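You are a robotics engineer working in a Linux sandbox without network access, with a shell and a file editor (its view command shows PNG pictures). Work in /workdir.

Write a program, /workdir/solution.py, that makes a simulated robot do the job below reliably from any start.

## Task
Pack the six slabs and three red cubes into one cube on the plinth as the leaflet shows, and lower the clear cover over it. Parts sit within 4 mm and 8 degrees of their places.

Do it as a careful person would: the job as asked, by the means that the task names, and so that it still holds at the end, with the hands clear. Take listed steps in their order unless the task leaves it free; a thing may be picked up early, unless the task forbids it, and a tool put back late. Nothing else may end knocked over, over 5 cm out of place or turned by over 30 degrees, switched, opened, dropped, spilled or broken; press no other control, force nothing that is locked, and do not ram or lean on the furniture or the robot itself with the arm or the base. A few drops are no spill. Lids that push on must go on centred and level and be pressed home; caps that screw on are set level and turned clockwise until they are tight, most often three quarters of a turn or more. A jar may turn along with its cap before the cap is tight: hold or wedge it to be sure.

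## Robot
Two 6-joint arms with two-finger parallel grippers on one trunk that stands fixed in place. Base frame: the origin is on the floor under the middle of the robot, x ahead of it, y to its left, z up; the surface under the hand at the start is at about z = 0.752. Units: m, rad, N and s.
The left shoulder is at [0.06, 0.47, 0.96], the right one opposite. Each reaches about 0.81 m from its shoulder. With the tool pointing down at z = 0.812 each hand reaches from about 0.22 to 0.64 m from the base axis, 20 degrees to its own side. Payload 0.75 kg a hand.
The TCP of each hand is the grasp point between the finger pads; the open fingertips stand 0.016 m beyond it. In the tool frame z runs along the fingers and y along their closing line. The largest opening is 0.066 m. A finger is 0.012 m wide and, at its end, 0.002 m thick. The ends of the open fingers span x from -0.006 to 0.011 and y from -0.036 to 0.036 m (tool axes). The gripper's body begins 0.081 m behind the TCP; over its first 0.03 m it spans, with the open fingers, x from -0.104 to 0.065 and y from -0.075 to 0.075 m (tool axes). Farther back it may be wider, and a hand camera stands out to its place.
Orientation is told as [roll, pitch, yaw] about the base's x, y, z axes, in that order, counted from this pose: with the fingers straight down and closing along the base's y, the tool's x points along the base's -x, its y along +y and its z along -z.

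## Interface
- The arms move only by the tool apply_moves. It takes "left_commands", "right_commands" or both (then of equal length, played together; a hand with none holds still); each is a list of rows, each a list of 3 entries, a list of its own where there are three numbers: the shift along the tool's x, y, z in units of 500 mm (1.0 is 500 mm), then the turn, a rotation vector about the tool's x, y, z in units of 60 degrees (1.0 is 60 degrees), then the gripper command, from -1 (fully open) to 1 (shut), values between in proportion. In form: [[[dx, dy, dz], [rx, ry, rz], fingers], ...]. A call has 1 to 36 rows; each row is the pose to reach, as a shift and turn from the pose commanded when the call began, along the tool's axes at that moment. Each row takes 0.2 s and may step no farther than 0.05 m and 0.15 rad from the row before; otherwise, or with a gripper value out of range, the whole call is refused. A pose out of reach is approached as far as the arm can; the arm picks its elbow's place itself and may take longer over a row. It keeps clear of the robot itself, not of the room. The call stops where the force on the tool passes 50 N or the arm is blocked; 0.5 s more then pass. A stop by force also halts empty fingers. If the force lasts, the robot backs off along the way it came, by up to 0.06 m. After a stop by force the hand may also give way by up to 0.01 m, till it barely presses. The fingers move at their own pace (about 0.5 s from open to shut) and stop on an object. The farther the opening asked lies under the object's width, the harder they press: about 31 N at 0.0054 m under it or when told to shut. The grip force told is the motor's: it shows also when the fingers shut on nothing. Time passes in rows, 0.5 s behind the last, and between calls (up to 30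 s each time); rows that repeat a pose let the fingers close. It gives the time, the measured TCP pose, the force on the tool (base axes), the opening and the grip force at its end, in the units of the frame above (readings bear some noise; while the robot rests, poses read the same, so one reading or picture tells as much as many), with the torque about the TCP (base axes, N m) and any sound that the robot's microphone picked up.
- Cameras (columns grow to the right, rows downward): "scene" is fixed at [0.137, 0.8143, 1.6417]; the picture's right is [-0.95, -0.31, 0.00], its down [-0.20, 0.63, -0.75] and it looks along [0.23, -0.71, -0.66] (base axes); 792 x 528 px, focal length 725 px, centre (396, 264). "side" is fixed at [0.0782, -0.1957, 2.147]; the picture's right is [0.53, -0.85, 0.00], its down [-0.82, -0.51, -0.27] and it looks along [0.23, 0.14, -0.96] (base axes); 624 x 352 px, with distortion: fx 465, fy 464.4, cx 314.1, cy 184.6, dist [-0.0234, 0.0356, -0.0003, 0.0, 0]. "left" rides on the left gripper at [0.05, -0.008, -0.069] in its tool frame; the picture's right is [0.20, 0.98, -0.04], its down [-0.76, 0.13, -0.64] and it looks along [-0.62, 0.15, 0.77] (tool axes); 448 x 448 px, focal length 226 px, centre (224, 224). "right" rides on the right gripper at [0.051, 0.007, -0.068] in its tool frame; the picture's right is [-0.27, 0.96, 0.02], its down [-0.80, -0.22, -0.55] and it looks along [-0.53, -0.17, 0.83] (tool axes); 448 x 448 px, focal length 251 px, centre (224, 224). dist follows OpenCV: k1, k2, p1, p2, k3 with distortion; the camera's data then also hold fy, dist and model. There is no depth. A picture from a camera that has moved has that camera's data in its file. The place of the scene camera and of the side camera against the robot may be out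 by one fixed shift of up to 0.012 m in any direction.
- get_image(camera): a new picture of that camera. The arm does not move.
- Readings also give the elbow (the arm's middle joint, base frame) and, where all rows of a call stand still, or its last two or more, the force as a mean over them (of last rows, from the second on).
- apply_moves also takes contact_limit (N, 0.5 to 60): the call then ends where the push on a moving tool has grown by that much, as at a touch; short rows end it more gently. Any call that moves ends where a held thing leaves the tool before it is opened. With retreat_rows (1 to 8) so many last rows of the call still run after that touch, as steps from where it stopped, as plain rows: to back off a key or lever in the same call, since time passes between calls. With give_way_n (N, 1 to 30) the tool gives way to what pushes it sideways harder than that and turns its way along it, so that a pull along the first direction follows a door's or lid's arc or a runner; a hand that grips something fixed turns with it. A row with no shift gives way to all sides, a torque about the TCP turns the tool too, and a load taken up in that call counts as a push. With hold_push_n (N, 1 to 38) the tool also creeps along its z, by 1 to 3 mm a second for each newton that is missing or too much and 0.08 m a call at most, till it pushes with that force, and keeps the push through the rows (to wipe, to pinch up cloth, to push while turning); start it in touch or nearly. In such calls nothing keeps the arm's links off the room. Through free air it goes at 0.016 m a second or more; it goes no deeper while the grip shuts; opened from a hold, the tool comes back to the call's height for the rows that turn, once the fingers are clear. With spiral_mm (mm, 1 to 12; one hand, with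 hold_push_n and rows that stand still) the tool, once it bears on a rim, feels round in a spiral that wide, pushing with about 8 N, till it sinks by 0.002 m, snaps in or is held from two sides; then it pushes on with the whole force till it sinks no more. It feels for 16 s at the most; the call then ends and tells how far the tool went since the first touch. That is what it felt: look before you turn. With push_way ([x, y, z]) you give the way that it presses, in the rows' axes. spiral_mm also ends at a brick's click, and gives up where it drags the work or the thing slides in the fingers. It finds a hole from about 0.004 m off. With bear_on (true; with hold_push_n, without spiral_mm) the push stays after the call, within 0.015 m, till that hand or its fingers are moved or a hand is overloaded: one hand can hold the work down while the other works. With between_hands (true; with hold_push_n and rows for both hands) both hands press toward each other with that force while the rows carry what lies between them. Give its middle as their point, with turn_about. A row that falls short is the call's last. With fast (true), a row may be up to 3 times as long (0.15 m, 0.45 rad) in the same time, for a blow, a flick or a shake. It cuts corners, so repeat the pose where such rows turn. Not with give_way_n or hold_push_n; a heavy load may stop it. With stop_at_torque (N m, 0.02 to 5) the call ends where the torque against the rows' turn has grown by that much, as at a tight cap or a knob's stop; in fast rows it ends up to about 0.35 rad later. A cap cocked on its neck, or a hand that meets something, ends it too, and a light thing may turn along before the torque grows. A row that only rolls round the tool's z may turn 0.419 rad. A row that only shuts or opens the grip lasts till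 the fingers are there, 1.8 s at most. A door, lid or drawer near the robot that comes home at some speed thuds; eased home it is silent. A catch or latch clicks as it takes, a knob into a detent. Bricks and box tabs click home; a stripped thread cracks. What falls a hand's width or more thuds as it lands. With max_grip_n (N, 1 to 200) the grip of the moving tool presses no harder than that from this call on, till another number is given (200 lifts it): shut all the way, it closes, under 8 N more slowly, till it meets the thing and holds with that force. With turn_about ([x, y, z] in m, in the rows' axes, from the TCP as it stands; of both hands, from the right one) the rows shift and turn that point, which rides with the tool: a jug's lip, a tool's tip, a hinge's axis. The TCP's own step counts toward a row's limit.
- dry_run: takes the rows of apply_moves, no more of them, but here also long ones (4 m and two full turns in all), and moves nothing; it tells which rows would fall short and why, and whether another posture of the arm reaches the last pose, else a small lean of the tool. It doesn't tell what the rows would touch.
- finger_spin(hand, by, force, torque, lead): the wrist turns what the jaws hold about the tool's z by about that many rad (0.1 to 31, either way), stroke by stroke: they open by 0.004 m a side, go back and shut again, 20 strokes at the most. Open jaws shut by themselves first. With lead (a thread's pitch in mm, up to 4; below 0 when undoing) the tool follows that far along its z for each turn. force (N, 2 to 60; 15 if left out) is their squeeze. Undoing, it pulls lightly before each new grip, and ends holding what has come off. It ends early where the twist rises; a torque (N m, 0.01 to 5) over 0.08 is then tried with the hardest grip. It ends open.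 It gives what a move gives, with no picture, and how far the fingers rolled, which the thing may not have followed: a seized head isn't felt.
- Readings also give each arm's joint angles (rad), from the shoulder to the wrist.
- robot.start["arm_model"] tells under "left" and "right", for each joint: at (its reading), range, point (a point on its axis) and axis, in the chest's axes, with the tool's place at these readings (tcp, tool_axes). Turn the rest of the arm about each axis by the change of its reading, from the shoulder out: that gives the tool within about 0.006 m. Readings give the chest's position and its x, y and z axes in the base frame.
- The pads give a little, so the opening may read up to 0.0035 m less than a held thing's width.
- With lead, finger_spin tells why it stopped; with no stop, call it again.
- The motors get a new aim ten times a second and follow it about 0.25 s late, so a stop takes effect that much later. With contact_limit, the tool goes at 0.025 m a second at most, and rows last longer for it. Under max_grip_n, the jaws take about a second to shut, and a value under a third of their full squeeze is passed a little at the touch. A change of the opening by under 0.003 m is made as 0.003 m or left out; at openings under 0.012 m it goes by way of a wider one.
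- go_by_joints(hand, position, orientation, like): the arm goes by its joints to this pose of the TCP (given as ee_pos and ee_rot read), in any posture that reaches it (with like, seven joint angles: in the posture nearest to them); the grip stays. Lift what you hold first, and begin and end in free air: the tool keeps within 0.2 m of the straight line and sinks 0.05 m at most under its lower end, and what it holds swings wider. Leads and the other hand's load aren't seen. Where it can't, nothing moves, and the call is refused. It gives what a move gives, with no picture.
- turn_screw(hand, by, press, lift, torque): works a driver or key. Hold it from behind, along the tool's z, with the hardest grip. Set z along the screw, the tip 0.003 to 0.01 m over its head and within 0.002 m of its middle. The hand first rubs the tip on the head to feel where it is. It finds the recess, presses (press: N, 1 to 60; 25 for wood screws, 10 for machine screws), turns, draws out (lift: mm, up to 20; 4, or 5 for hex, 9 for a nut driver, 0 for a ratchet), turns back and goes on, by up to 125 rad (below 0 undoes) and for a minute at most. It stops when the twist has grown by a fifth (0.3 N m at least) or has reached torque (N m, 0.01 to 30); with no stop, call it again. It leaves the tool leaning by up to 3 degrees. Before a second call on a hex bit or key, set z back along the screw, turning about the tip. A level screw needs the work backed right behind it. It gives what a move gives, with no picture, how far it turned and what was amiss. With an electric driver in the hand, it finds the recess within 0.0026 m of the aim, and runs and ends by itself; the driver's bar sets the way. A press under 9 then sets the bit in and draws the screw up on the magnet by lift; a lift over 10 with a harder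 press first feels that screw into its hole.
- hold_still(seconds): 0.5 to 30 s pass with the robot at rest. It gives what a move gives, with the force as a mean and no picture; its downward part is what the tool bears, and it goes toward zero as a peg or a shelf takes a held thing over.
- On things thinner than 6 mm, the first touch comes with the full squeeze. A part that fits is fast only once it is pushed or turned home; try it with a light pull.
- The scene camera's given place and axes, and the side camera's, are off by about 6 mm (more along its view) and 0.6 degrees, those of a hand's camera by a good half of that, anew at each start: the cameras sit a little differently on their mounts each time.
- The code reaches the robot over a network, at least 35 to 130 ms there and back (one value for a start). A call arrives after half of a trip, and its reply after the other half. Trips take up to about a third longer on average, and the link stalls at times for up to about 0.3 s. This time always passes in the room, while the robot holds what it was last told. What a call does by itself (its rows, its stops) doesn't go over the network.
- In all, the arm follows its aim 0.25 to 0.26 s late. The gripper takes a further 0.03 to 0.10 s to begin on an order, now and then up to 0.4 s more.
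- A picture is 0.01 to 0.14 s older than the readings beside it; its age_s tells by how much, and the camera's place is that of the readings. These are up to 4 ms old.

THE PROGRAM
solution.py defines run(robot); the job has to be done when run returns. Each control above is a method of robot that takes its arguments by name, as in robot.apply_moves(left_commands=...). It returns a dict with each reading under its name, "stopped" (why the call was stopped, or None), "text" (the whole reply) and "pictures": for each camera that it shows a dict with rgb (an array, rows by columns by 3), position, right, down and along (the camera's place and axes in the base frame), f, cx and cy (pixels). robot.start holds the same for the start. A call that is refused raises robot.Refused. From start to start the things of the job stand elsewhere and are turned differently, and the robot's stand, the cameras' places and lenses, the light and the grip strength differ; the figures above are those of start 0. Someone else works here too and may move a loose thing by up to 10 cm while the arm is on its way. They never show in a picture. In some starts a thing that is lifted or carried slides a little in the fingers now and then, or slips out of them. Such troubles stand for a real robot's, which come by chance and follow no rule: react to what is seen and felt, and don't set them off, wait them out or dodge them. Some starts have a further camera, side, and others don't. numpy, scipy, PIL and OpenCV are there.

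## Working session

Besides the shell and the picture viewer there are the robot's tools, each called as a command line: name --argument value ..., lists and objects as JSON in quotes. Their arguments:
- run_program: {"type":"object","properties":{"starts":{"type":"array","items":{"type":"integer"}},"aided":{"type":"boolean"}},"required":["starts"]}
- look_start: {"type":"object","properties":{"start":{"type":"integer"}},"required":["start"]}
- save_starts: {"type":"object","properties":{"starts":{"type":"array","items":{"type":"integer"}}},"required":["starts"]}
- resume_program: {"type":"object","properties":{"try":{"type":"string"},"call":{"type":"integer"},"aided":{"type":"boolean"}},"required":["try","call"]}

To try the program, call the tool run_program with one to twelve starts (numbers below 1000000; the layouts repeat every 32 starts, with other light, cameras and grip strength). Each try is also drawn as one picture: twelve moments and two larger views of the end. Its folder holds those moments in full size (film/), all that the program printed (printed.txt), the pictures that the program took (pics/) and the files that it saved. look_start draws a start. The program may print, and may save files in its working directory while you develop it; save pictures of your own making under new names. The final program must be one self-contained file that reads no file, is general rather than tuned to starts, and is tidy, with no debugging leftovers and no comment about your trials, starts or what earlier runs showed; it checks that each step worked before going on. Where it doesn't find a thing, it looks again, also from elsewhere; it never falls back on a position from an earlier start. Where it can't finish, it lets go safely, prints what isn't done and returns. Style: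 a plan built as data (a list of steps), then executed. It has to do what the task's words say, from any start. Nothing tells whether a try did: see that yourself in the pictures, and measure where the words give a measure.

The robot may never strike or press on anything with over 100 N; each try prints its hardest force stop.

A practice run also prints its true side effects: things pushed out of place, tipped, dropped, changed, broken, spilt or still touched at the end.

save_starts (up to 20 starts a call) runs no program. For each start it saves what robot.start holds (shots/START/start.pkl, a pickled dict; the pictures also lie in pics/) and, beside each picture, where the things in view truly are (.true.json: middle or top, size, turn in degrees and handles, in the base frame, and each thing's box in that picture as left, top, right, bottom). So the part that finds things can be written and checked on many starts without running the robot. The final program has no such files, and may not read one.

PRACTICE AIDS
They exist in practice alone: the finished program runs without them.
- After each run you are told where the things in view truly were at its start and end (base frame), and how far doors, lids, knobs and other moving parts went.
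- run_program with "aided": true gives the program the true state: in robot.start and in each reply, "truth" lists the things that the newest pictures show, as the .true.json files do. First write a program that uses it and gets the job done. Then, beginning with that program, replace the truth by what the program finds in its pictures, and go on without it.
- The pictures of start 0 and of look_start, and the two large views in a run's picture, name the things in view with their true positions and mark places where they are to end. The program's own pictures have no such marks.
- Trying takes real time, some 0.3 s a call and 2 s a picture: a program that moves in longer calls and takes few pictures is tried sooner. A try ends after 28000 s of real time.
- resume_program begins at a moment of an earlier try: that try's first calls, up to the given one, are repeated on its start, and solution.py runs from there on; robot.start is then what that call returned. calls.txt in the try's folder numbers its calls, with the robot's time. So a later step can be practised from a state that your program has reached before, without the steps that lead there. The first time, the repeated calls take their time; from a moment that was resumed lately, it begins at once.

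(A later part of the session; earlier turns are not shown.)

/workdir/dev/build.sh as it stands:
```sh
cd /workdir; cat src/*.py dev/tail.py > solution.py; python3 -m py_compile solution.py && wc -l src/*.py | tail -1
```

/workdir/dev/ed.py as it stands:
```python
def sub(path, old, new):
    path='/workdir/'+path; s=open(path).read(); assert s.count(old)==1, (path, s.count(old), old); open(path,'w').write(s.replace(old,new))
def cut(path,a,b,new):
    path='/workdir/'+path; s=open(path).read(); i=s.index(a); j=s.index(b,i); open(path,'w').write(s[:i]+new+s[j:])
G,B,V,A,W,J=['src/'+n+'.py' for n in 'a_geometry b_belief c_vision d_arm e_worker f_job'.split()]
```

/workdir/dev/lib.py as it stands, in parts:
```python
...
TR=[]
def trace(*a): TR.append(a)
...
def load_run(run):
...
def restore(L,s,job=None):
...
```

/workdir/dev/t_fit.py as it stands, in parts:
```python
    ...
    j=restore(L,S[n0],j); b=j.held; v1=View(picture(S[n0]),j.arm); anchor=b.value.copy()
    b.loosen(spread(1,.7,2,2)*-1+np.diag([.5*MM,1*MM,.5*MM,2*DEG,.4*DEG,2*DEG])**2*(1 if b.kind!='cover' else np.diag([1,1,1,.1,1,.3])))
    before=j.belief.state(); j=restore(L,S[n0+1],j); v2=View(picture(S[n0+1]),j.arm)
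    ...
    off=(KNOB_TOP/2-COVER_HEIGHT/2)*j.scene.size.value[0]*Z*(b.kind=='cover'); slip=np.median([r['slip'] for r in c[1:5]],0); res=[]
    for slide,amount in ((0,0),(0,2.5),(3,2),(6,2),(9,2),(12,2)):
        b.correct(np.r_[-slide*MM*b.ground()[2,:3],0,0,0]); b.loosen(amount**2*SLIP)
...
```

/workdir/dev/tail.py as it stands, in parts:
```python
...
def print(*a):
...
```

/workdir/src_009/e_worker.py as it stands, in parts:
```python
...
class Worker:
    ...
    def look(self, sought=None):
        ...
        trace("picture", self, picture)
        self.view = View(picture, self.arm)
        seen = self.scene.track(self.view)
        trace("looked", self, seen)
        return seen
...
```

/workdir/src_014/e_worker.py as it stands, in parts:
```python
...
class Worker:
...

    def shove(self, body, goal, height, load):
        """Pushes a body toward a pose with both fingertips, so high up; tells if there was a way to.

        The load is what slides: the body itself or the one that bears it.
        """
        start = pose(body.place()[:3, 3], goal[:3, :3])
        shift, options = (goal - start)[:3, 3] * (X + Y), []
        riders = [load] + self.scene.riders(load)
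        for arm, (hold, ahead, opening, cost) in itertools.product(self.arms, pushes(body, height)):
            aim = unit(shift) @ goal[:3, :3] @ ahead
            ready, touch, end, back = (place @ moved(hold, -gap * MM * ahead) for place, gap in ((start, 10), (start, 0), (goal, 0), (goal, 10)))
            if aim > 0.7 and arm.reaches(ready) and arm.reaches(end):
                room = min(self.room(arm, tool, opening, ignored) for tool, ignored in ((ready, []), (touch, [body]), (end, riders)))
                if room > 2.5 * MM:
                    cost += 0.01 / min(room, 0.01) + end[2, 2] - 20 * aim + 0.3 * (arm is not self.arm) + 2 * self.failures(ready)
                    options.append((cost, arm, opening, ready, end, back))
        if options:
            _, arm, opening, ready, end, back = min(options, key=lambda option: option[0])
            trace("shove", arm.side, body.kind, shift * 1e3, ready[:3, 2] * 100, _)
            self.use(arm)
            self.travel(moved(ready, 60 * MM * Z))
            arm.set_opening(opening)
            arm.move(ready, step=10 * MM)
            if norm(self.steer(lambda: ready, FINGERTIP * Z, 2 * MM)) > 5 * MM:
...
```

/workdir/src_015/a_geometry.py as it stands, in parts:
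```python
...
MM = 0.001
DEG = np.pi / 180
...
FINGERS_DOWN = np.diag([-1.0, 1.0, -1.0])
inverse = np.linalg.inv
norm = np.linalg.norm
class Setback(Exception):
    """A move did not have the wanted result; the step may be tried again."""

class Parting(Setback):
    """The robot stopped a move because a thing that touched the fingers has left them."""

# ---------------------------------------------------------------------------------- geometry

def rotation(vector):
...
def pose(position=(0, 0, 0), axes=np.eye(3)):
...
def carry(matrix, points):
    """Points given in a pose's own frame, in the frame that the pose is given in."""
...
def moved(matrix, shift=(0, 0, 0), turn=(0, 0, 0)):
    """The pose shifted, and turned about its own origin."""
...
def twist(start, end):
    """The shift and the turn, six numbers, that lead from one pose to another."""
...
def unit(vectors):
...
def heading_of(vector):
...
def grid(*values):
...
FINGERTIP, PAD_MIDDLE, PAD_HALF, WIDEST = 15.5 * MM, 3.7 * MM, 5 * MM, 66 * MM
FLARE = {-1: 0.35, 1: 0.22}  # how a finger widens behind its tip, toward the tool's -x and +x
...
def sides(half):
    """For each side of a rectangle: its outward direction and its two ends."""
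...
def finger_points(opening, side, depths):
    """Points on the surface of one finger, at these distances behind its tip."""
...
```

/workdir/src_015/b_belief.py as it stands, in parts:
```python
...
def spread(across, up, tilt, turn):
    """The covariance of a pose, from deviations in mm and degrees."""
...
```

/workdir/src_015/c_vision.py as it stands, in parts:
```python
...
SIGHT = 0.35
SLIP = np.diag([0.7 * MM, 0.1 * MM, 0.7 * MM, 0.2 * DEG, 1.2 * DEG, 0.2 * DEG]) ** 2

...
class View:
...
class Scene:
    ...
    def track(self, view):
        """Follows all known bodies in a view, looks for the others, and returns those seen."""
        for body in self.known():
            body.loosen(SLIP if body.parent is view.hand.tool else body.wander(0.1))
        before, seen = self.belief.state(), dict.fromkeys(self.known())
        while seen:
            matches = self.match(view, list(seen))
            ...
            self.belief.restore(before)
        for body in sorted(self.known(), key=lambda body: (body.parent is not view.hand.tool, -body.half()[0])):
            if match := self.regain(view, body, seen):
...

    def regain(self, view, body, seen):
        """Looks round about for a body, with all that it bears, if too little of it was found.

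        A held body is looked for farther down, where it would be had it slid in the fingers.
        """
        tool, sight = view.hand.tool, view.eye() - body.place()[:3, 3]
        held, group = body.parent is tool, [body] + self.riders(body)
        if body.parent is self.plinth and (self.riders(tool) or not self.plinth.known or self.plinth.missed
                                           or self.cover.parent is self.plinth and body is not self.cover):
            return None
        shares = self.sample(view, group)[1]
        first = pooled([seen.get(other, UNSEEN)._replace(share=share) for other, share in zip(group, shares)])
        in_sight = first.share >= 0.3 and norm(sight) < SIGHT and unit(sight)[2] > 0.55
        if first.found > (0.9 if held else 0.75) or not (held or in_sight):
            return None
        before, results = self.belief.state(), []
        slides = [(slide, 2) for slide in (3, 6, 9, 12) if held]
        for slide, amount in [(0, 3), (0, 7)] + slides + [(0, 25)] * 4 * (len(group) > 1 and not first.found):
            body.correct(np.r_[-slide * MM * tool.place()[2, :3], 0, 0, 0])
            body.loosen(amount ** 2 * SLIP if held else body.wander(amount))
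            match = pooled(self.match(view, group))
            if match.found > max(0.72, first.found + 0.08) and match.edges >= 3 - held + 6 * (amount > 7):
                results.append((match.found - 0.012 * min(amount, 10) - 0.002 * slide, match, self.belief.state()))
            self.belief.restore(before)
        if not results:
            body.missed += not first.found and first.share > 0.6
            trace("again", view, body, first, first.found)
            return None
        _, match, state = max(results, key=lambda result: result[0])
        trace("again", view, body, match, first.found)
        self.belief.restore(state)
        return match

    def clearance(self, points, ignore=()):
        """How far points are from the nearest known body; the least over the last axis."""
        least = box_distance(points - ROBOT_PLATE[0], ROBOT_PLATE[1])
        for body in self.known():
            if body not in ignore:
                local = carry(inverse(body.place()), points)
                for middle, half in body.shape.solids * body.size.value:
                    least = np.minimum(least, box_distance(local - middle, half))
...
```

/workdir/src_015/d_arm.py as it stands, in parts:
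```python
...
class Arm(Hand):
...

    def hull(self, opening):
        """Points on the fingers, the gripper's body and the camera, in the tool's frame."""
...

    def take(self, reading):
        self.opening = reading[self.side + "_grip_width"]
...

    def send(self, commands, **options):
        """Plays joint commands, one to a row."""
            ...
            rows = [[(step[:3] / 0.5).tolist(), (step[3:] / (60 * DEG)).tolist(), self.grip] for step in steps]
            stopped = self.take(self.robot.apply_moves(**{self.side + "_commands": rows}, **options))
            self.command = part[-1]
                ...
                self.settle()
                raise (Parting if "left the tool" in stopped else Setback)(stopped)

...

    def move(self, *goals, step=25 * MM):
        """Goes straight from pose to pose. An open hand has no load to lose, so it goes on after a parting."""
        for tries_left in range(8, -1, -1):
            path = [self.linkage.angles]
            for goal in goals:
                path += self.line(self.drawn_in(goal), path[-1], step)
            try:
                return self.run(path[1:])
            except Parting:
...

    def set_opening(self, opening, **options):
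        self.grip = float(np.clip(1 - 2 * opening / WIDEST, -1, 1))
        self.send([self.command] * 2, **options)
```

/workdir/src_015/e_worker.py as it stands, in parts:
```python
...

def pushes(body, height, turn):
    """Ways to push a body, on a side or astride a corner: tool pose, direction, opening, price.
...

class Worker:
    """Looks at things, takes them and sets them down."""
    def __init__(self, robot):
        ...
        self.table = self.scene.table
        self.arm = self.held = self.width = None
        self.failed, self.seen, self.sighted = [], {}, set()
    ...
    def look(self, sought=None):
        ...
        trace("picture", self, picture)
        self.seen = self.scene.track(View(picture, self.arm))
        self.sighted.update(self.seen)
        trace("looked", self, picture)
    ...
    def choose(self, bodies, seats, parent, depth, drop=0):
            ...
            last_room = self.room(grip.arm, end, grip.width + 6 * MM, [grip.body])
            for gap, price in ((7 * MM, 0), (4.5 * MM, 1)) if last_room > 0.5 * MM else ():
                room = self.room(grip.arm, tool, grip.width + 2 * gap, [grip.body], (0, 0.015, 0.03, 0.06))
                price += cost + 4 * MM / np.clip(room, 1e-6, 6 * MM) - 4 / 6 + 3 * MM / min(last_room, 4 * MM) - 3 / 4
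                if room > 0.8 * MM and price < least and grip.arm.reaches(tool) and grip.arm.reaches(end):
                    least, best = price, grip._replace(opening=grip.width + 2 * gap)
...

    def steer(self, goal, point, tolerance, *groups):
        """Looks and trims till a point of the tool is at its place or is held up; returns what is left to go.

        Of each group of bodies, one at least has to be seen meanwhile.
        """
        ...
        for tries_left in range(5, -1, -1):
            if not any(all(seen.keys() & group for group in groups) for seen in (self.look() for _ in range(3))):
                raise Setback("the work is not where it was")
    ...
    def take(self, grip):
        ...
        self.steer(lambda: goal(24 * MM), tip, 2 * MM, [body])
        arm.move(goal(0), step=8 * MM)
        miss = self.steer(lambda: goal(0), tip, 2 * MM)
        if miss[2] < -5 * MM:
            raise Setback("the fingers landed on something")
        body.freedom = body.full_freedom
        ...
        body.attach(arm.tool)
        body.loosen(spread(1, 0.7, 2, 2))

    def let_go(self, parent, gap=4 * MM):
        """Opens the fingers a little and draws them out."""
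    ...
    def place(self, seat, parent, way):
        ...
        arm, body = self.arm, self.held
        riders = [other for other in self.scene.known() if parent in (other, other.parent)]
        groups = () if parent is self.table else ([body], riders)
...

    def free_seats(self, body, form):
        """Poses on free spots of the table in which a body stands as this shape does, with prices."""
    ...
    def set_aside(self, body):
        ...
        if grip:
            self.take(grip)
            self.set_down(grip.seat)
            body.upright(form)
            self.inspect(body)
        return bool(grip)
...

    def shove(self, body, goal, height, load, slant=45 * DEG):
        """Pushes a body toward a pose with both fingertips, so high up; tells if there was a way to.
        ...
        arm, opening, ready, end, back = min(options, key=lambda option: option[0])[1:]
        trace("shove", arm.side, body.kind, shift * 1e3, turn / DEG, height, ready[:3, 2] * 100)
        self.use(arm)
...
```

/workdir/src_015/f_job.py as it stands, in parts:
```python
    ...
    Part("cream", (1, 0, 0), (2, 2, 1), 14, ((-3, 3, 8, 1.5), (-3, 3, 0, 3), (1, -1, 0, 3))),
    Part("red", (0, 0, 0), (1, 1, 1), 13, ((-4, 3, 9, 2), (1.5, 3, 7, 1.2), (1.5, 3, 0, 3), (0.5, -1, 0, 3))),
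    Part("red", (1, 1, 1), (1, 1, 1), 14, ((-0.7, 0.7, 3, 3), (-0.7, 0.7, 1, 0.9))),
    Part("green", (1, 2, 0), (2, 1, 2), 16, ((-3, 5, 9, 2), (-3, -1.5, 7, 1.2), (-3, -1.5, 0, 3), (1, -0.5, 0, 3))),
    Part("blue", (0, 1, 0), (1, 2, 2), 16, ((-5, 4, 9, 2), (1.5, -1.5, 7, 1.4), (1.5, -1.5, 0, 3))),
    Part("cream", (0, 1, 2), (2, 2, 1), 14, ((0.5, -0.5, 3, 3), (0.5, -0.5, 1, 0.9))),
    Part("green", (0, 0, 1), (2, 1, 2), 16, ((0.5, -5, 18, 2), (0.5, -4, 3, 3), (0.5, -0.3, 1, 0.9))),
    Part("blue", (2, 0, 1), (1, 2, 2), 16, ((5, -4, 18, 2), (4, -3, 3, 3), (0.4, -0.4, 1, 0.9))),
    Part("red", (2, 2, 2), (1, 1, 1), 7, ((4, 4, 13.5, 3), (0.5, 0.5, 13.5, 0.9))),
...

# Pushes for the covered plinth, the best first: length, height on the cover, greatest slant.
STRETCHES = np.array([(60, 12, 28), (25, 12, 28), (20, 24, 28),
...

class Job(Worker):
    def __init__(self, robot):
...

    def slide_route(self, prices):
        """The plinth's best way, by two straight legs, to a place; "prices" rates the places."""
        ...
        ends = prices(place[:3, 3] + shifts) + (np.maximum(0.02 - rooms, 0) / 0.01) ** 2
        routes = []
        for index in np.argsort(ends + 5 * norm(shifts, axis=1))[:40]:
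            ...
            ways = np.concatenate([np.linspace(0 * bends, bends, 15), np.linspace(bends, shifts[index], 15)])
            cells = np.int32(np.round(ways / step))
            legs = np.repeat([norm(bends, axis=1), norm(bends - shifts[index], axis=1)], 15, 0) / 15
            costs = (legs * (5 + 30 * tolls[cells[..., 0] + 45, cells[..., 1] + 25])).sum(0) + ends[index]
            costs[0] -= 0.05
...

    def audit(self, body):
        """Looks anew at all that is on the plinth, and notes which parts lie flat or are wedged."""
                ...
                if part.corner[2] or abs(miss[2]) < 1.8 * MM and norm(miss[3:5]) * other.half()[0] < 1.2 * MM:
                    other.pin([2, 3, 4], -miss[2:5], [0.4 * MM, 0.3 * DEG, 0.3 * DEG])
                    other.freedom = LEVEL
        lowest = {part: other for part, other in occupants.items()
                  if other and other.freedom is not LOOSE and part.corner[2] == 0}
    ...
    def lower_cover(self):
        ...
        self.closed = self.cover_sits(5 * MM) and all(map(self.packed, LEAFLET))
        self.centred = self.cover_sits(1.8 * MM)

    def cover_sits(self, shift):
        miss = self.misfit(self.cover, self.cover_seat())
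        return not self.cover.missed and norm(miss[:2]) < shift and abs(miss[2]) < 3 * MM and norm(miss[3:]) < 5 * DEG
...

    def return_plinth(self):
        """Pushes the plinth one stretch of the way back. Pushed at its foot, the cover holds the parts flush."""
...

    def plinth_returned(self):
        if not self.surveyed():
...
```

View /workdir/tmp/a.png

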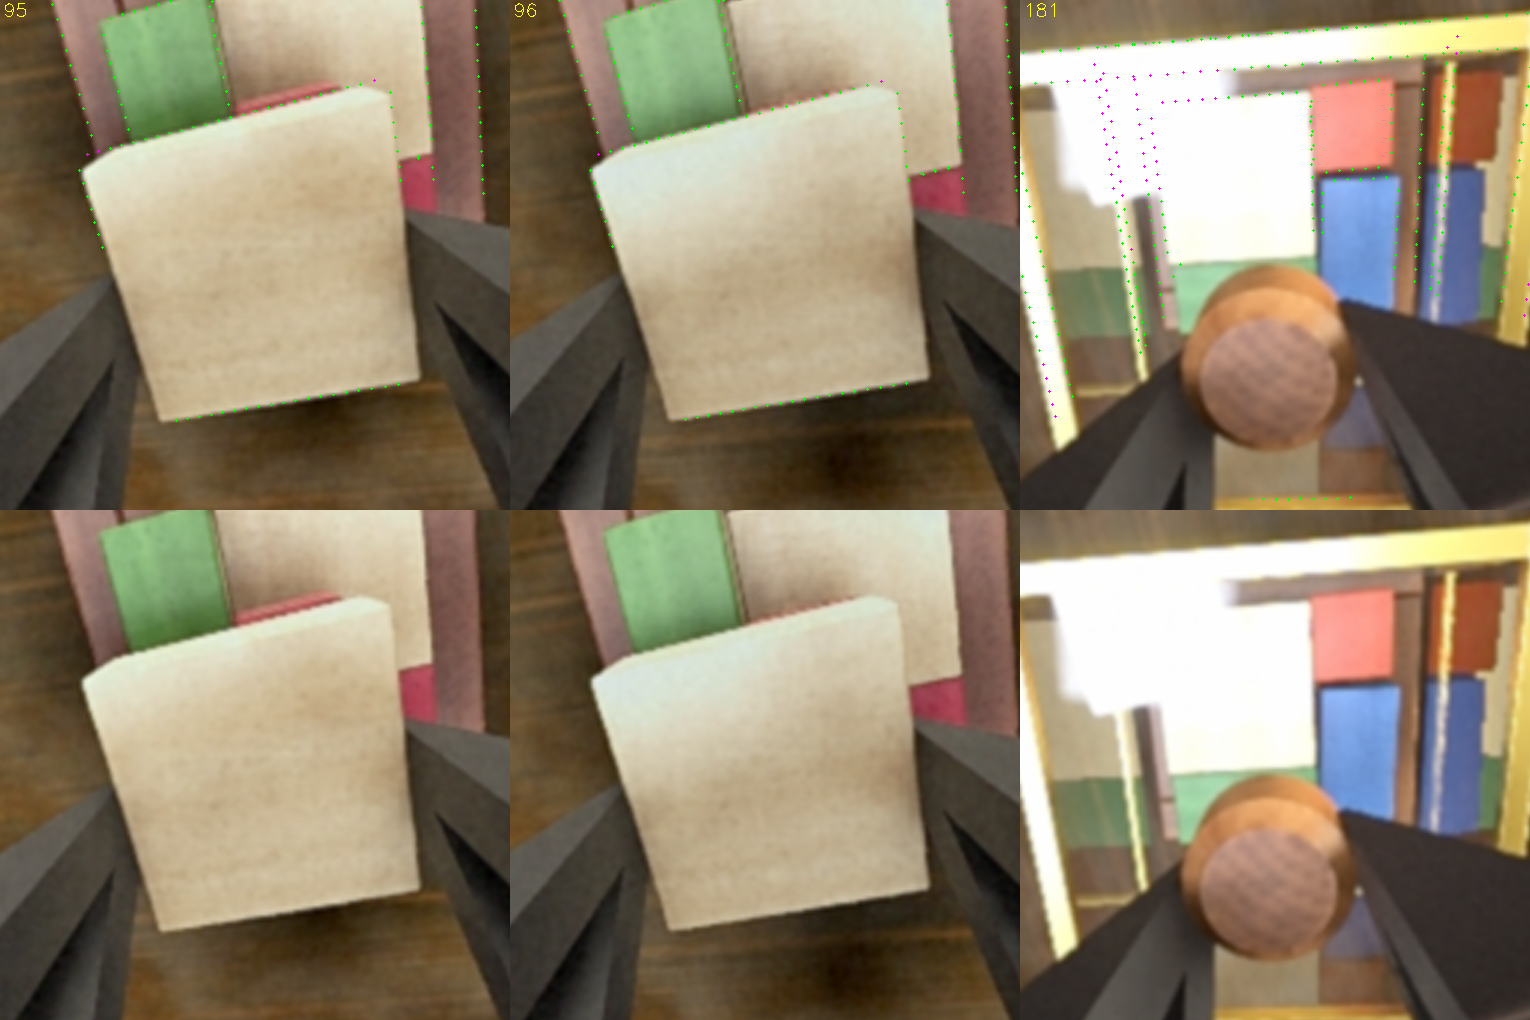

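```bash
cd /workdir/dev && cat > e1.py <<'EOF'
from ed import *
# ---- held bodies
cut(G,'class Parting','# ------','')
cut(A,'    def move(self, *goals','    def set_opening','''    def move(self, *goals, step=25 * MM):
        """Goes straight from pose to pose."""
        path = [self.linkage.angles]
        for goal in goals:
            path += self.line(self.drawn_in(goal), path[-1], step)
        self.run(path[1:])

''')
sub(A,'''raise (Parting if "left the tool" in stopped else Setback)(stopped)''','raise Setback(stopped)')
cut(A,'    def hull(self','    def take(','''    def bulk(self):
        """Points on the gripper's body and the camera, in the tool's frame."""
        body = grid(np.linspace(-104, 65, 12), np.linspace(-75, 75, 11), (-81,)) * MM
        return np.vstack([body, carry(self.bracket, grid((-20, 0, 20), (-20, 0, 20), (-20, 2)) * MM)])

    def hull(self, opening):
        """Points on the whole hand, in the tool's frame."""
        depths = np.r_[0:24:3, 24:96:8] * MM
        return np.vstack([finger_points(opening, -1, depths), finger_points(opening, 1, depths), self.bulk()])

''')
sub(A,'def send(self, commands, **options):','def send(self, commands):')
sub(A,'''_commands": rows}, **options))''','''_commands": rows}))''')
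sub(A,'def set_opening(self, opening, **options):','def set_opening(self, opening):')
sub(A,'self.send([self.command] * 2, **options)','self.send([self.command] * 2)')
sub(V,'''SLIP = np.diag(''','''
# How a thing moves against the tool as the fingers shut on it, and as it slides between them.
GRASP = np.diag([0.5 * MM, 1 * MM, 0.5 * MM, 1.2 * DEG, 0.5 * DEG, 1.5 * DEG]) ** 2
SLIP = np.diag(''')
sub(V,'''        """Follows all known bodies in a view, looks for the others, and returns those seen."""
        for body in self.known():
            body.loosen(SLIP if body.parent is view.hand.tool else body.wander(0.1))
        before, seen = self.belief.state(), dict.fromkeys(self.known())
''','''        """Follows the known bodies that are not held, looks for the others, and returns those seen."""
        standing = [body for body in self.known() if body.parent is not view.hand.tool]
        for body in standing:
            body.loosen(body.wander(0.1))
        before, seen = self.belief.state(), dict.fromkeys(standing)
''')
sub(V,'''sorted(self.known(), key=lambda body: (body.parent is not view.hand.tool, -body.half()[0])):''','''sorted(standing, key=lambda body: -body.half()[0]):''')
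cut(V,'    def regain(','    def clearance','''    def regain(self, view, body, seen):
        """Looks round about for a body, with all that it bears, if too little of it was found."""
        sight, group = view.eye() - body.place()[:3, 3], [body] + self.riders(body)
        if body.parent is self.plinth and (self.riders(view.hand.tool) or not self.plinth.known or self.plinth.missed
                                           or self.cover.parent is self.plinth and body is not self.cover):
            return None
        shares = self.sample(view, group)[1]
        first = pooled([seen.get(other, UNSEEN)._replace(share=share) for other, share in zip(group, shares)])
        if first.found > 0.75 or first.share < 0.3 or norm(sight) > SIGHT or unit(sight)[2] < 0.55:
            return None
        before, results = self.belief.state(), []
        for amount in [3, 7] + [25] * 4 * (len(group) > 1 and not first.found):
            body.loosen(body.wander(amount))
            match = pooled(self.match(view, group))
            if match.found > max(0.72, first.found + 0.08) and match.edges >= 3 + 6 * (amount > 7):
                results.append((match.found - 0.012 * min(amount, 10), match, self.belief.state()))
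            self.belief.restore(before)
        if not results:
            body.missed += not first.found and first.share > 0.6
            trace("again", view, body, first, first.found)
            return None
        _, match, state = max(results, key=lambda result: result[0])
        trace("again", view, body, match, first.found)
        self.belief.restore(state)
        return match

    def fit_held(self, views, body):
        """Fits a held body to two views with different backgrounds; tells how much of it was found.

        It is taken to have slid or turned in the fingers only if that suits the views much better.
        """
        before, gripped, results = self.belief.state(), body.value, []
        for slide, amount in ((0, 0), (0, 2.5), (3, 1), (3, 2), (6, 1), (6, 2), (9, 1.5), (12, 1.5)):
            body.correct(np.r_[-slide * MM * body.ground()[2, :3], 0, 0, 0])
            body.loosen(amount ** 2 * SLIP)
            found = np.mean([self.match(view, [body])[0].found for view in views[-1:] + views][1:])
            doubt = 0.07 * bool(amount) + 0.02 * norm(twist(gripped, body.value)[[0, 4]] / (MM, DEG))
            results.append((found - doubt, found, self.belief.state()))
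            self.belief.restore(before)
        _, found, state = max(results, key=lambda result: result[0])
        self.belief.restore(state)
        trace("hold", body.kind, "%.2f>%.2f" % (results[0][1], found), twist(gripped, body.value) / np.repeat([MM, DEG], 3))
        return found

''')
sub(W,'self.arm = self.held = self.width = None','self.arm = self.view = self.held = self.width = None')
sub(W,'''        self.seen = self.scene.track(View(picture, self.arm))
''','''        self.view = View(picture, self.arm)
        self.seen = self.scene.track(self.view)
''')
sub(W,'''    def steer(self, goal, point, tolerance, *groups):''','''    def steer(self, goal, point, tolerance, work=()):''')
sub(W,'''        Of each group of bodies, one at least has to be seen meanwhile.''','''        Of the bodies given as the work, one at least has to be seen meanwhile.''')
sub(W,'''if not any(all(seen.keys() & group for group in groups) for seen in (self.look() for _ in range(3))):''','''if not any(self.look().keys() & work or not work for _ in range(3)):''')
sub(W,'body.loosen(spread(1, 0.7, 2, 2))','body.loosen(GRASP)')
cut(W,'        riders = [other for other in self.scene.known() if parent in','    def free_seats','''        work = [] if parent is self.table else [parent] + self.scene.riders(parent)

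        def goal(offset):
            return parent.place() @ moved(seat, np.array(offset) * MM) @ inverse(body.value)

        self.check_hold(*(goal(way[0][:3] + rise * Z) for rise in (28, 12)))
        for *offset, tolerance in way:
            foot = carry(body.value, -(abs(seat[2, :3]) @ body.half()) * seat[2, :3])
            if tolerance >= 1:
                arm.move(goal(offset), step=7 * MM)
            for other in work:
                other.loosen(other.wander(1 if other is parent and other in self.seen else 0.3))
            if self.steer(lambda: goal(offset), foot, tolerance * MM, work)[2] < -3.5 * MM:
                return False
        return True

''')
sub(W,'''    def let_go(self''','''    def check_hold(self, first, second):
        """Carries the held body to two poses of the tool in free air, and sees how it sits in the fingers."""
        self.travel(first)
        self.look()
        view = self.view
        self.arm.move(second)
        self.look()
        if self.scene.fit_held([view, self.view], self.held) < 0.5:
            raise Setback(f"the {self.held.kind} thing sits askew in the fingers")

    def let_go(self''')
# ---- grips: shut fingers should not overlap a flush neighbour
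sub(W,'''            for gap, price in ((7 * MM, 0), (4.5 * MM, 1)) if last_room > 0.5 * MM else ():
                room = self.room(grip.arm, tool, grip.width + 2 * gap, [grip.body], (0, 0.015, 0.03, 0.06))
                price += cost + 4 * MM / np.clip(room, 1e-6, 6 * MM) - 4 / 6 + 3 * MM / min(last_room, 4 * MM) - 3 / 4
''','''            if last_room < 0.5 * MM:
                continue
            overlap = max(0, 1 * MM - self.room(grip.arm, end, grip.width - 8 * MM, [grip.body]))
            cost += 3 * MM / min(last_room, 4 * MM) - 3 / 4 + overlap / (3 * MM)
            for gap, price in ((7 * MM, 0), (4.5 * MM, 1)):
                room = self.room(grip.arm, tool, grip.width + 2 * gap, [grip.body], (0, 0.015, 0.03, 0.06))
                price += cost + 4 * MM / np.clip(room, 1e-6, 6 * MM) - 4 / 6
''')
# ---- pushes
cut(W,'def pushes(','class Worker','''def pushes(body, ahead, height):
    """Ways to push a body along one of its axes: the tool's pose in its frame and a price.

    The fingers lean away so that their tips touch. Only a low body may be met at its upper edge.
    """
    half = body.half()
    for side, lean in itertools.product((-1, 1), np.arange(-15, 45, 5) * DEG):
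        overhang = np.tan(np.arctan(FLARE[side]) - lean)
        if overhang < -0.04 or height > half[2]:
            gap = max(0, overhang) * (2 * half[2] - height)
            spot = (height - half[2]) * Z - ahead * (abs(ahead) @ half + gap)
            axes = rotation(heading_of(ahead) * Z) @ rotation(-lean * Y) @ FINGERS_DOWN * (-side, -side, 1)
            tip = axes @ (PAD_MIDDLE + side * PAD_HALF, 0, FINGERTIP)
            yield pose(spot - tip, axes), 4 * max(0, overhang + 0.09)


''')
cut(W,'    def shove(','        trace("shove"','''    def shove(self, body, goal, height, load):
        """Pushes a body to a pose with both fingertips, so high up on a side; tells if there was a way to.

        The load is what slides: the body itself or the one that bears it.
        """
        start = pose(body.place()[:3, 3], goal[:3, :3])
        shift, riders, options = (goal - start)[:3, 3] * (X + Y), self.scene.riders(load), []
        ahead = np.round(unit(shift) @ goal[:3, :3])
        opening = min(2 * abs(np.cross(ahead, Z)) @ body.half() - 14 * MM, 48 * MM)
        for arm, (hold, cost) in itertools.product(self.arms, pushes(body, ahead, height)):
            behind = moved(hold, -10 * MM * ahead)
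            ready, touch, end, back = start @ behind, start @ hold, goal @ hold, goal @ behind
            if arm.reaches(ready) and arm.reaches(end):
                room = min(self.room(arm, ready, opening, []), self.room(arm, touch, opening, [body] + riders),
                           self.room(arm, end, opening, [load] + riders),
                           self.scene.clearance(carry(touch, arm.bulk())) - 7 * MM)
                if room > 2.5 * MM:
                    cost += 0.01 / min(room, 0.01) + end[2, 2] + self.reluctance(arm, ready)
                    options.append((cost, arm, ready, end, back))
        if not options:
            return False
        arm, ready, end, back = min(options, key=lambda option: option[0])[1:]
''')
sub(W,'shift * 1e3, turn / DEG, height','shift * 1e3, twist(body.place(), goal)[5] / DEG, height')
# ---- job
sub(J,'((-4, 3, 9, 2), (1.5','((-6, 3, 9, 2), (1.5')
sub(J,'((-3, 5, 9, 2),','((-3, 7, 9, 2),')
sub(J,'((-5, 4, 9, 2),','((-7, 6, 9, 2),')
sub(J,'((0.5, -5, 18, 2),','((0.5, -8, 18, 2),')
sub(J,'((5, -4, 18, 2),','((8, -6, 18, 2),')
cut(J,'# Pushes for the covered','class Job','''# The plinth's ways are planned in paces. The higher the cover is pushed, the fewer are made at a time.
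PACE = 6 * MM
PACES_AT_HEIGHT = {12 * MM: 9, 24 * MM: 5, 38 * MM: 3}


''')
cut(J,'    def slide_route','        routes = []','''    def sliding_room(self, shifts):
        """For shifts of the plinth: how far it stays from other things, and a toll for coming too near."""
        rim = np.vstack([np.linspace(a, b, 12) for _, a, b in sides(self.plinth.half())]) - 6 * MM * Z
        rooms = self.scene.clearance(carry(self.plinth.place(), rim) + shifts[:, None], [self.plinth] + self.on_plinth())
        return rooms, 6 * (np.maximum(10 * MM - rooms, 0) / (5 * MM)) ** 2

    def slide_route(self, prices):
        """The plinth's best way, by two straight legs, to a place; "prices" rates the places."""
        place, shifts = self.plinth.place(), grid(np.arange(-45, 46), np.arange(-25, 26), (0,)) * PACE
        rooms, tolls = self.sliding_room(shifts)
        ends = prices(place[:3, 3] + shifts) + (np.maximum(0.02 - rooms, 0) / 0.01) ** 2
''')
sub(J,'np.round(ways / step)','np.round(ways / PACE)')
sub(J,'''costs = (legs * (5 + 30 * tolls[cells[..., 0] + 45, cells[..., 1] + 25])).sum(0) + ends[index]''','''costs = 5 * (legs * (1 + tolls[(cells + (45, 25, 0)) @ (51, 1, 0)])).sum(0) + ends[index]''')
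cut(J,'    def return_plinth','    def plinth_returned','''    def stretches(self):
        """Pushes square to the plinth's sides that shorten its way back, the best first: shift and height."""
        place, cells = self.plinth.place(), np.arange(-45, 46)
        shifts = grid(cells, cells, (0,)) @ place[:3, :3].T * PACE
        tolls = self.sliding_room(shifts)[1].reshape(91, 91)
        left = norm(shifts - (self.origin - place)[:3, 3], axis=1).reshape(91, 91) / PACE
        left += np.maximum(left - 4, 0) ** 4
        for _ in range(90):
            left = np.minimum(left, 1 + cv2.erode(left + tolls, cv2.getStructuringElement(cv2.MORPH_CROSS, (3, 3))))
        options = []
        for (ahead, _, _), (height, most) in itertools.product(sides(0), PACES_AT_HEIGHT.items()):
            way = tuple(np.int32(45 + np.outer(ahead[:2], np.arange(most) + 1)))
            gains = left[45, 45] - left[way] - tolls[way].cumsum() - height / 0.05
            options += [(gain, place[:3, :3] @ ahead * paces * PACE, height) for paces, gain in enumerate(gains, 1)]
        return [option[1:] for option in sorted(options, key=lambda option: -option[0]) if option[0] > 0]

    def return_plinth(self):
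        """Pushes the plinth one stretch of the way back. Pushed at its foot, the cover holds the parts flush."""
        self.search("plinth")
        turn = np.clip(twist(self.plinth.place(), self.origin)[5], -5 * DEG, 5 * DEG)
        self.centred, give = False, 7 * MM
        for shift, height in self.stretches():
            goal = moved(resting(self.cover), shift + give * unit(shift), turn * Z)
            if self.shove(self.cover, goal, height, self.plinth):
                self.cover.loosen(self.cover.wander(2))
                return self.audit(self.cover)
        raise Setback("there is no room to push the plinth")

''')
sub(J,'''        self.centred = self.cover_sits(1.8 * MM)
''','''        self.centred = self.cover_sits(1.8 * MM)
        if self.closed:
            self.lay_flat(self.cover, self.cover_seat())
''')
sub(J,'''                    other.pin([2, 3, 4], -miss[2:5], [0.4 * MM, 0.3 * DEG, 0.3 * DEG])
                    other.freedom = LEVEL
''','''                    self.lay_flat(other, self.seat(part))
''')
sub(J,'''    def audit(self''','''    def lay_flat(self, body, seat):
        """Takes in that a body lies level, at the height of a seat."""
        body.pin([2, 3, 4], -self.misfit(body, seat)[2:5], [0.4 * MM, 0.3 * DEG, 0.3 * DEG])
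        body.freedom = LEVEL

    def audit(self''')
sub(J,'''        self.take(grip)
        self.look()
        way = [*iter''','''        self.take(grip)
        way = [*iter''')
sub(J,'''step=8 * MM)
        self.look()
        self.let_go(self.table)
''','''step=8 * MM)
        self.plinth.loosen(4 * LOOSE)
        self.let_go(self.table)
''')
sub(J,'''        self.take(grip)
        self.steer(lambda: self.plinth''','''        self.take(grip)
        self.look()
        self.scene.fit_held([self.view], self.cover)
        self.steer(lambda: self.plinth''')
sub(V,'Fits a held body to two views with different backgrounds; tells','Fits a held body to views with different backgrounds; tells')
EOF
python3 e1.py && cd .. && bash dev/build.sh && cat dev/final.sh && cd dev && cat > t_ret.py <<'EOF'
from lib import *
import re
class Stop(Exception): pass
def use(a): raise Stop
for run in sys.argv[1:]:
    L,S=load_run(run); o=restore(L,S[14]).plinth.place(); n=0
    for l in open(f'../runs/{run}/trace.txt'):
        m=re.match(r'\s+#(\d+)',l)
        if m: n=int(m[1])
        if 'STEP push' in l: break
    else: continue
    j=restore(L,S[n]); j.origin=o; j.use=use; j.search=lambda k:1; j.lay_flat(j.cover,j.cover_seat()); out=[]; t=time.time()
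    for i in range(10):
        if j.plinth_returned(): break
        TR.clear()
        try: j.return_plinth()
        except Stop:
            _,side,_,sh,turn,h,z=TR[-1]; out.append('%s(%.0f,%.0f)h%.0f/%.0f'%(side[0],*sh[:2],h*1e3,np.degrees(np.arccos(-z[2]/100)))); j.arm=j.arms[side=='right']
            j.plinth.correct(np.r_[sh*MM-.008*unit(sh),0,0,turn*DEG]); out[-1]+='[%.0f]'%(j.sliding_room(np.zeros((1,3)))[0][0]*1e3)
        except Setback as e: out.append(str(e)); break
    print(run,'yaw %.0f'%((np.degrees(heading_of(o[:3,0]))+45)%90-45),*out,'left %.0f'%(norm(twist(j.plinth.place(),o)[:2])*1e3),'%.1fs'%(time.time()-t))
EOF
OPENBLAS_NUM_THREADS=1 python3 t_ret.py $(cd ../runs; ls -d 014_start* 015_start*)
```

```text
 1822 total
cd /workdir; cat src/*.py | grep -v '^ *trace(' | python3 -c "
import sys,re
s=sys.stdin.read()
s=re.sub(r'\n+(# -{10,})',r'\n\n\n\1',s)
open('solution.py','w').write(s.rstrip()+'\n')"; python3 -m py_compile solution.py && wc -l solution.py; grep -n trace solution.py
014_start32 yaw -5 r(61,-5)h12/25[48] r(61,-5)h12/25[42] left 15 0.5s
014_start34 yaw -13 r(7,48)h12/20[30] left 11 0.1s
014_start37 yaw -13 r(60,-13)h12/25[20] r(60,-13)h12/25[22] r(48,-11)h12/25[24] left 4 0.7s
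014_start38 yaw -21 r(29,-10)h12/25[13] r(9,23)h38/20[14] r(9,23)h38/20[20] r(29,-11)h12/25[9] r(9,23)h38/20[23] r(13,35)h24/25[31] left 30 2.1s
014_start39 yaw 22 r(58,20)h12/25[32] r(51,21)h12/25[16] left 29 0.4s
014_start40 yaw -1 r(61,-2)h12/25[42] r(61,-1)h12/25[36] r(61,-1)h12/25[30] left 18 0.6s
014_start41 yaw 4 r(61,4)h12/25[11] l(4,-55)h12/25[53] l(61,4)h12/25[49] r(49,3)h12/25[42] left 3 0.8s
014_start43 yaw 2 r(-2,61)h12/25[49] l(61,2)h12/25[16] l(61,2)h12/25[16] l(61,2)h12/25[17] left 23 0.7s
014_start44 yaw 1 r(61,-7)h12/25[19] left 37 0.2s
014_start45 yaw 8 l(4,-37)h24/15[27] l(37,5)h24/15[26] r(60,8)h12/25[26] r(60,8)h12/25[27] r(55,7)h12/25[28] left 31 1.7s
015_start35 yaw 15 l(7,-24)h38/15[15] l(7,-24)h38/15[27] l(47,13)h12/25[17] left 26 0.9s
015_start36 yaw -22 r(24,-7)h12/25[15] r(9,23)h24/15[20] r(14,34)h24/20[45] l(34,-14)h24/15[33] r(14,34)h24/20[38] left 29 1.3s
015_start42 yaw 42 l(30,-22)h24/15[40] l(19,-17)h38/15[27] left 35 0.6s
015_start46 yaw 36 l(46,31)h12/25[23] left 18 0.2s
015_start47 yaw 23 r(57,22)h12/25[22] r(34,15)h12/25[9] l(10,-23)h38/15[24] l(39,17)h12/25[9] l(10,-23)h38/20[24] l(28,12)h12/25[14] left 34 1.8s
015_start66 yaw -13 r(9,36)h24/20[35] left 35 0.2s
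015_start69 yaw -13 l(36,-10)h24/15[20] l(60,-13)h12/25[21] l(60,-13)h12/25[23] left 24 1.3s
015_start71 yaw 22 r(57,21)h12/25[31] r(57,23)h12/25[13] left 31 0.4s
015_start75 yaw 2 r(-4,61)h12/25[46] r(61,2)h12/25[21] l(61,2)h12/25[21] l(61,2)h12/25[24] left 17 0.7s
015_start77 yaw 8 l(8,-36)h24/15[36] r(37,5)h24/15[36] r(60,8)h12/25[36] r(60,8)h12/25[37] left 36 1.5s
```

```bash
cd /workdir/dev && python3 - <<'EOF'
s=open('t_fit.py').read()
i=s.index("    b.loosen(spread"); j=s.index("\n",i)
s=s[:i]+"    b.loosen((GRASP-spread(1,.7,2,2))*(int(run[:3])<16))"+s[j:]
i=s.index("    for slide,amount")
s=s[:i]+'''    f=j.scene.fit_held([v1,v2],b); tl=[np.degrees(np.arccos(min(1,abs((T@b.value)[2,:3]).max())))-r['tt'] for T,r in zip(tools,c)]
    err=(carry(b.value,off)-carry(anchor,off))*1e3-slip; tilt=np.sqrt(np.mean(np.square(tl)))
    if tilt>1.5 or norm(err+(0,0,1))>2 or f<.8: print(run,n0,*TR[-1][1:],'slip',slip.round(1),'err',err.round(1),'tilt %.1f'%tilt)
'''
open('t_fit.py','w').write(s)
EOF
export OPENBLAS_NUM_THREADS=1; (python3 t_fit.py 0 & python3 t_fit.py 1; wait); cd ..; cp -r src src_016
```

```text
014_start45 36 red 1.00>1.00 [-0.314 -0.539  0.42   0.221  0.506  0.018] slip [-4.  -0.6 -0.5] err [3.7 0.1 0.9] tilt 0.9
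015_start42 232 blue 0.82>0.98 [-2.445 -0.192  2.834  0.278 -0.296 -0.004] slip [ 0.1 -1.1  0.7] err [-2.5  0.9  2.1] tilt 0.6
015_start77 166 blue 0.99>0.99 [-0.401  0.353  0.264 -0.564  0.264 -0.45 ] slip [  2.4   0.2 -11.9] err [-2.8  0.1 12.1] tilt 0.8
013_start4 234 cover 0.95>0.95 [-0.727  0.435  0.436 -0.304 -0.007  0.066] slip [-0.3  0.2 -1.1] err [-0.5  0.1  1.5] tilt 0.6
014_start37 65 red 1.00>1.00 [ 0.98  -1.411 -1.436 -0.995  1.378  0.202] slip [ 1.3 -1.2 -0.9] err [-0.4 -0.2 -0.6] tilt 2.3
014_start37 160 blue 0.73>0.73 [-0.41  -1.249 -0.546 -0.109  0.718  0.064] slip [-0.4 -0.8 -0.2] err [-0.  -0.5 -0.4] tilt 0.8
014_start37 176 blue 0.80>0.80 [-1.371  0.944 -0.235 -0.367  0.876  0.04 ] slip [-1.6  1.3  1.3] err [ 0.2 -0.3 -1.6] tilt 0.5
014_start37 234 cover 0.77>0.77 [ 0.129 -0.688 -0.256  0.378 -0.27   0.089] slip [-0.7 -0.8 -0. ] err [ 0.9  0.2 -0.2] tilt 0.3
014_start44 260 cover 0.80>0.80 [ 0.325  0.086  0.239 -0.116  0.042 -0.062] slip [3.1 0.7 1.1] err [-2.8 -0.7 -0.8] tilt 0.5
015_start33 181 cover 0.75>0.75 [ 0.271 -0.179 -0.185 -0.16  -0.038 -0.028] slip [0.4 0.9 0.2] err [-0.2 -1.1 -0.3] tilt 0.5
015_start33 227 cover 0.69>0.83 [ 1.335  0.227  0.305 -0.961  1.589 -0.305] slip [-0.7  0.9  0.4] err [ 1.6 -0.9 -0.1] tilt 1.7
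015_start36 201 cover 0.96>0.96 [-0.242 -0.842  0.1    0.168 -0.151 -0.049] slip [-4.1 -0.7  0.2] err [ 3.9 -0.1 -0.1] tilt 0.4
015_start46 150 cover 0.83>0.83 [ 1.019 -1.491 -0.036  0.266 -0.125 -0.079] slip [ 0.1 -0.7 -0.7] err [ 1.  -0.7  0.7] tilt 0.3
015_start76 50 red 0.99>0.99 [ 0.422 -0.555  0.511 -0.413 -1.045  0.177] slip [0.  0.9 2.8] err [ 0.4 -1.5 -2.3] tilt 1.5
015_start76 112 green 0.99>0.99 [-0.036 -0.284  0.587 -0.224 -0.144 -0.127] slip [ 3.7 -1.5  2.2] err [-3.7  1.2 -1.7] tilt 0.4
```

```bash
cd /workdir/dev && python3 - <<'EOF'
from ed import *
sub(V,'''        for slide, amount in ((0, 0), (0, 2.5), (3, 1), (3, 2), (6, 1), (6, 2), (9, 1.5), (12, 1.5)):
''','''        slips = (0, 0), (0, 2.5), (3, 2), (5, 1), (7, 1.5), (10, 1.5), (13, 1.5)
        for (slide, amount), order in itertools.product(slips, itertools.permutations(views)):
''')
sub(V,'for view in views[-1:] + views][1:])','for view in order[-1:] + order][1:])')
EOF
export OPENBLAS_NUM_THREADS=1; (python3 t_fit.py 0 & python3 t_fit.py 1; wait) | grep -v -E ' ([01]\.[0-9]+)>\1 '; cd ..; rm -r src_016; cp -r src src_016; bash dev/build.sh
```

```text
015_start42 69 red 0.70>0.95 [-0.816 -1.589  3.718  1.141  2.157 -0.198] slip [-0.3 -2.1  4.9] err [-0.5  0.5 -1.2] tilt 1.6
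014_start32 29 cream 0.79>1.00 [ 0.312  0.092  5.097 -0.718  0.063  0.059] slip [ 2.  -0.2  5.1] err [-1.7  0.3  0. ] tilt 0.6
014_start37 234 cover 0.76>0.77 [ 0.123 -0.706 -0.249  0.38  -0.277  0.102] slip [-0.7 -0.8 -0. ] err [ 0.9  0.2 -0.2] tilt 0.4
015_start33 227 cover 0.69>0.82 [ 1.388  0.229  0.128 -0.959  1.628 -0.346] slip [-0.7  0.9  0.4] err [ 1.7 -0.9 -0.3] tilt 1.7
 1823 total
```

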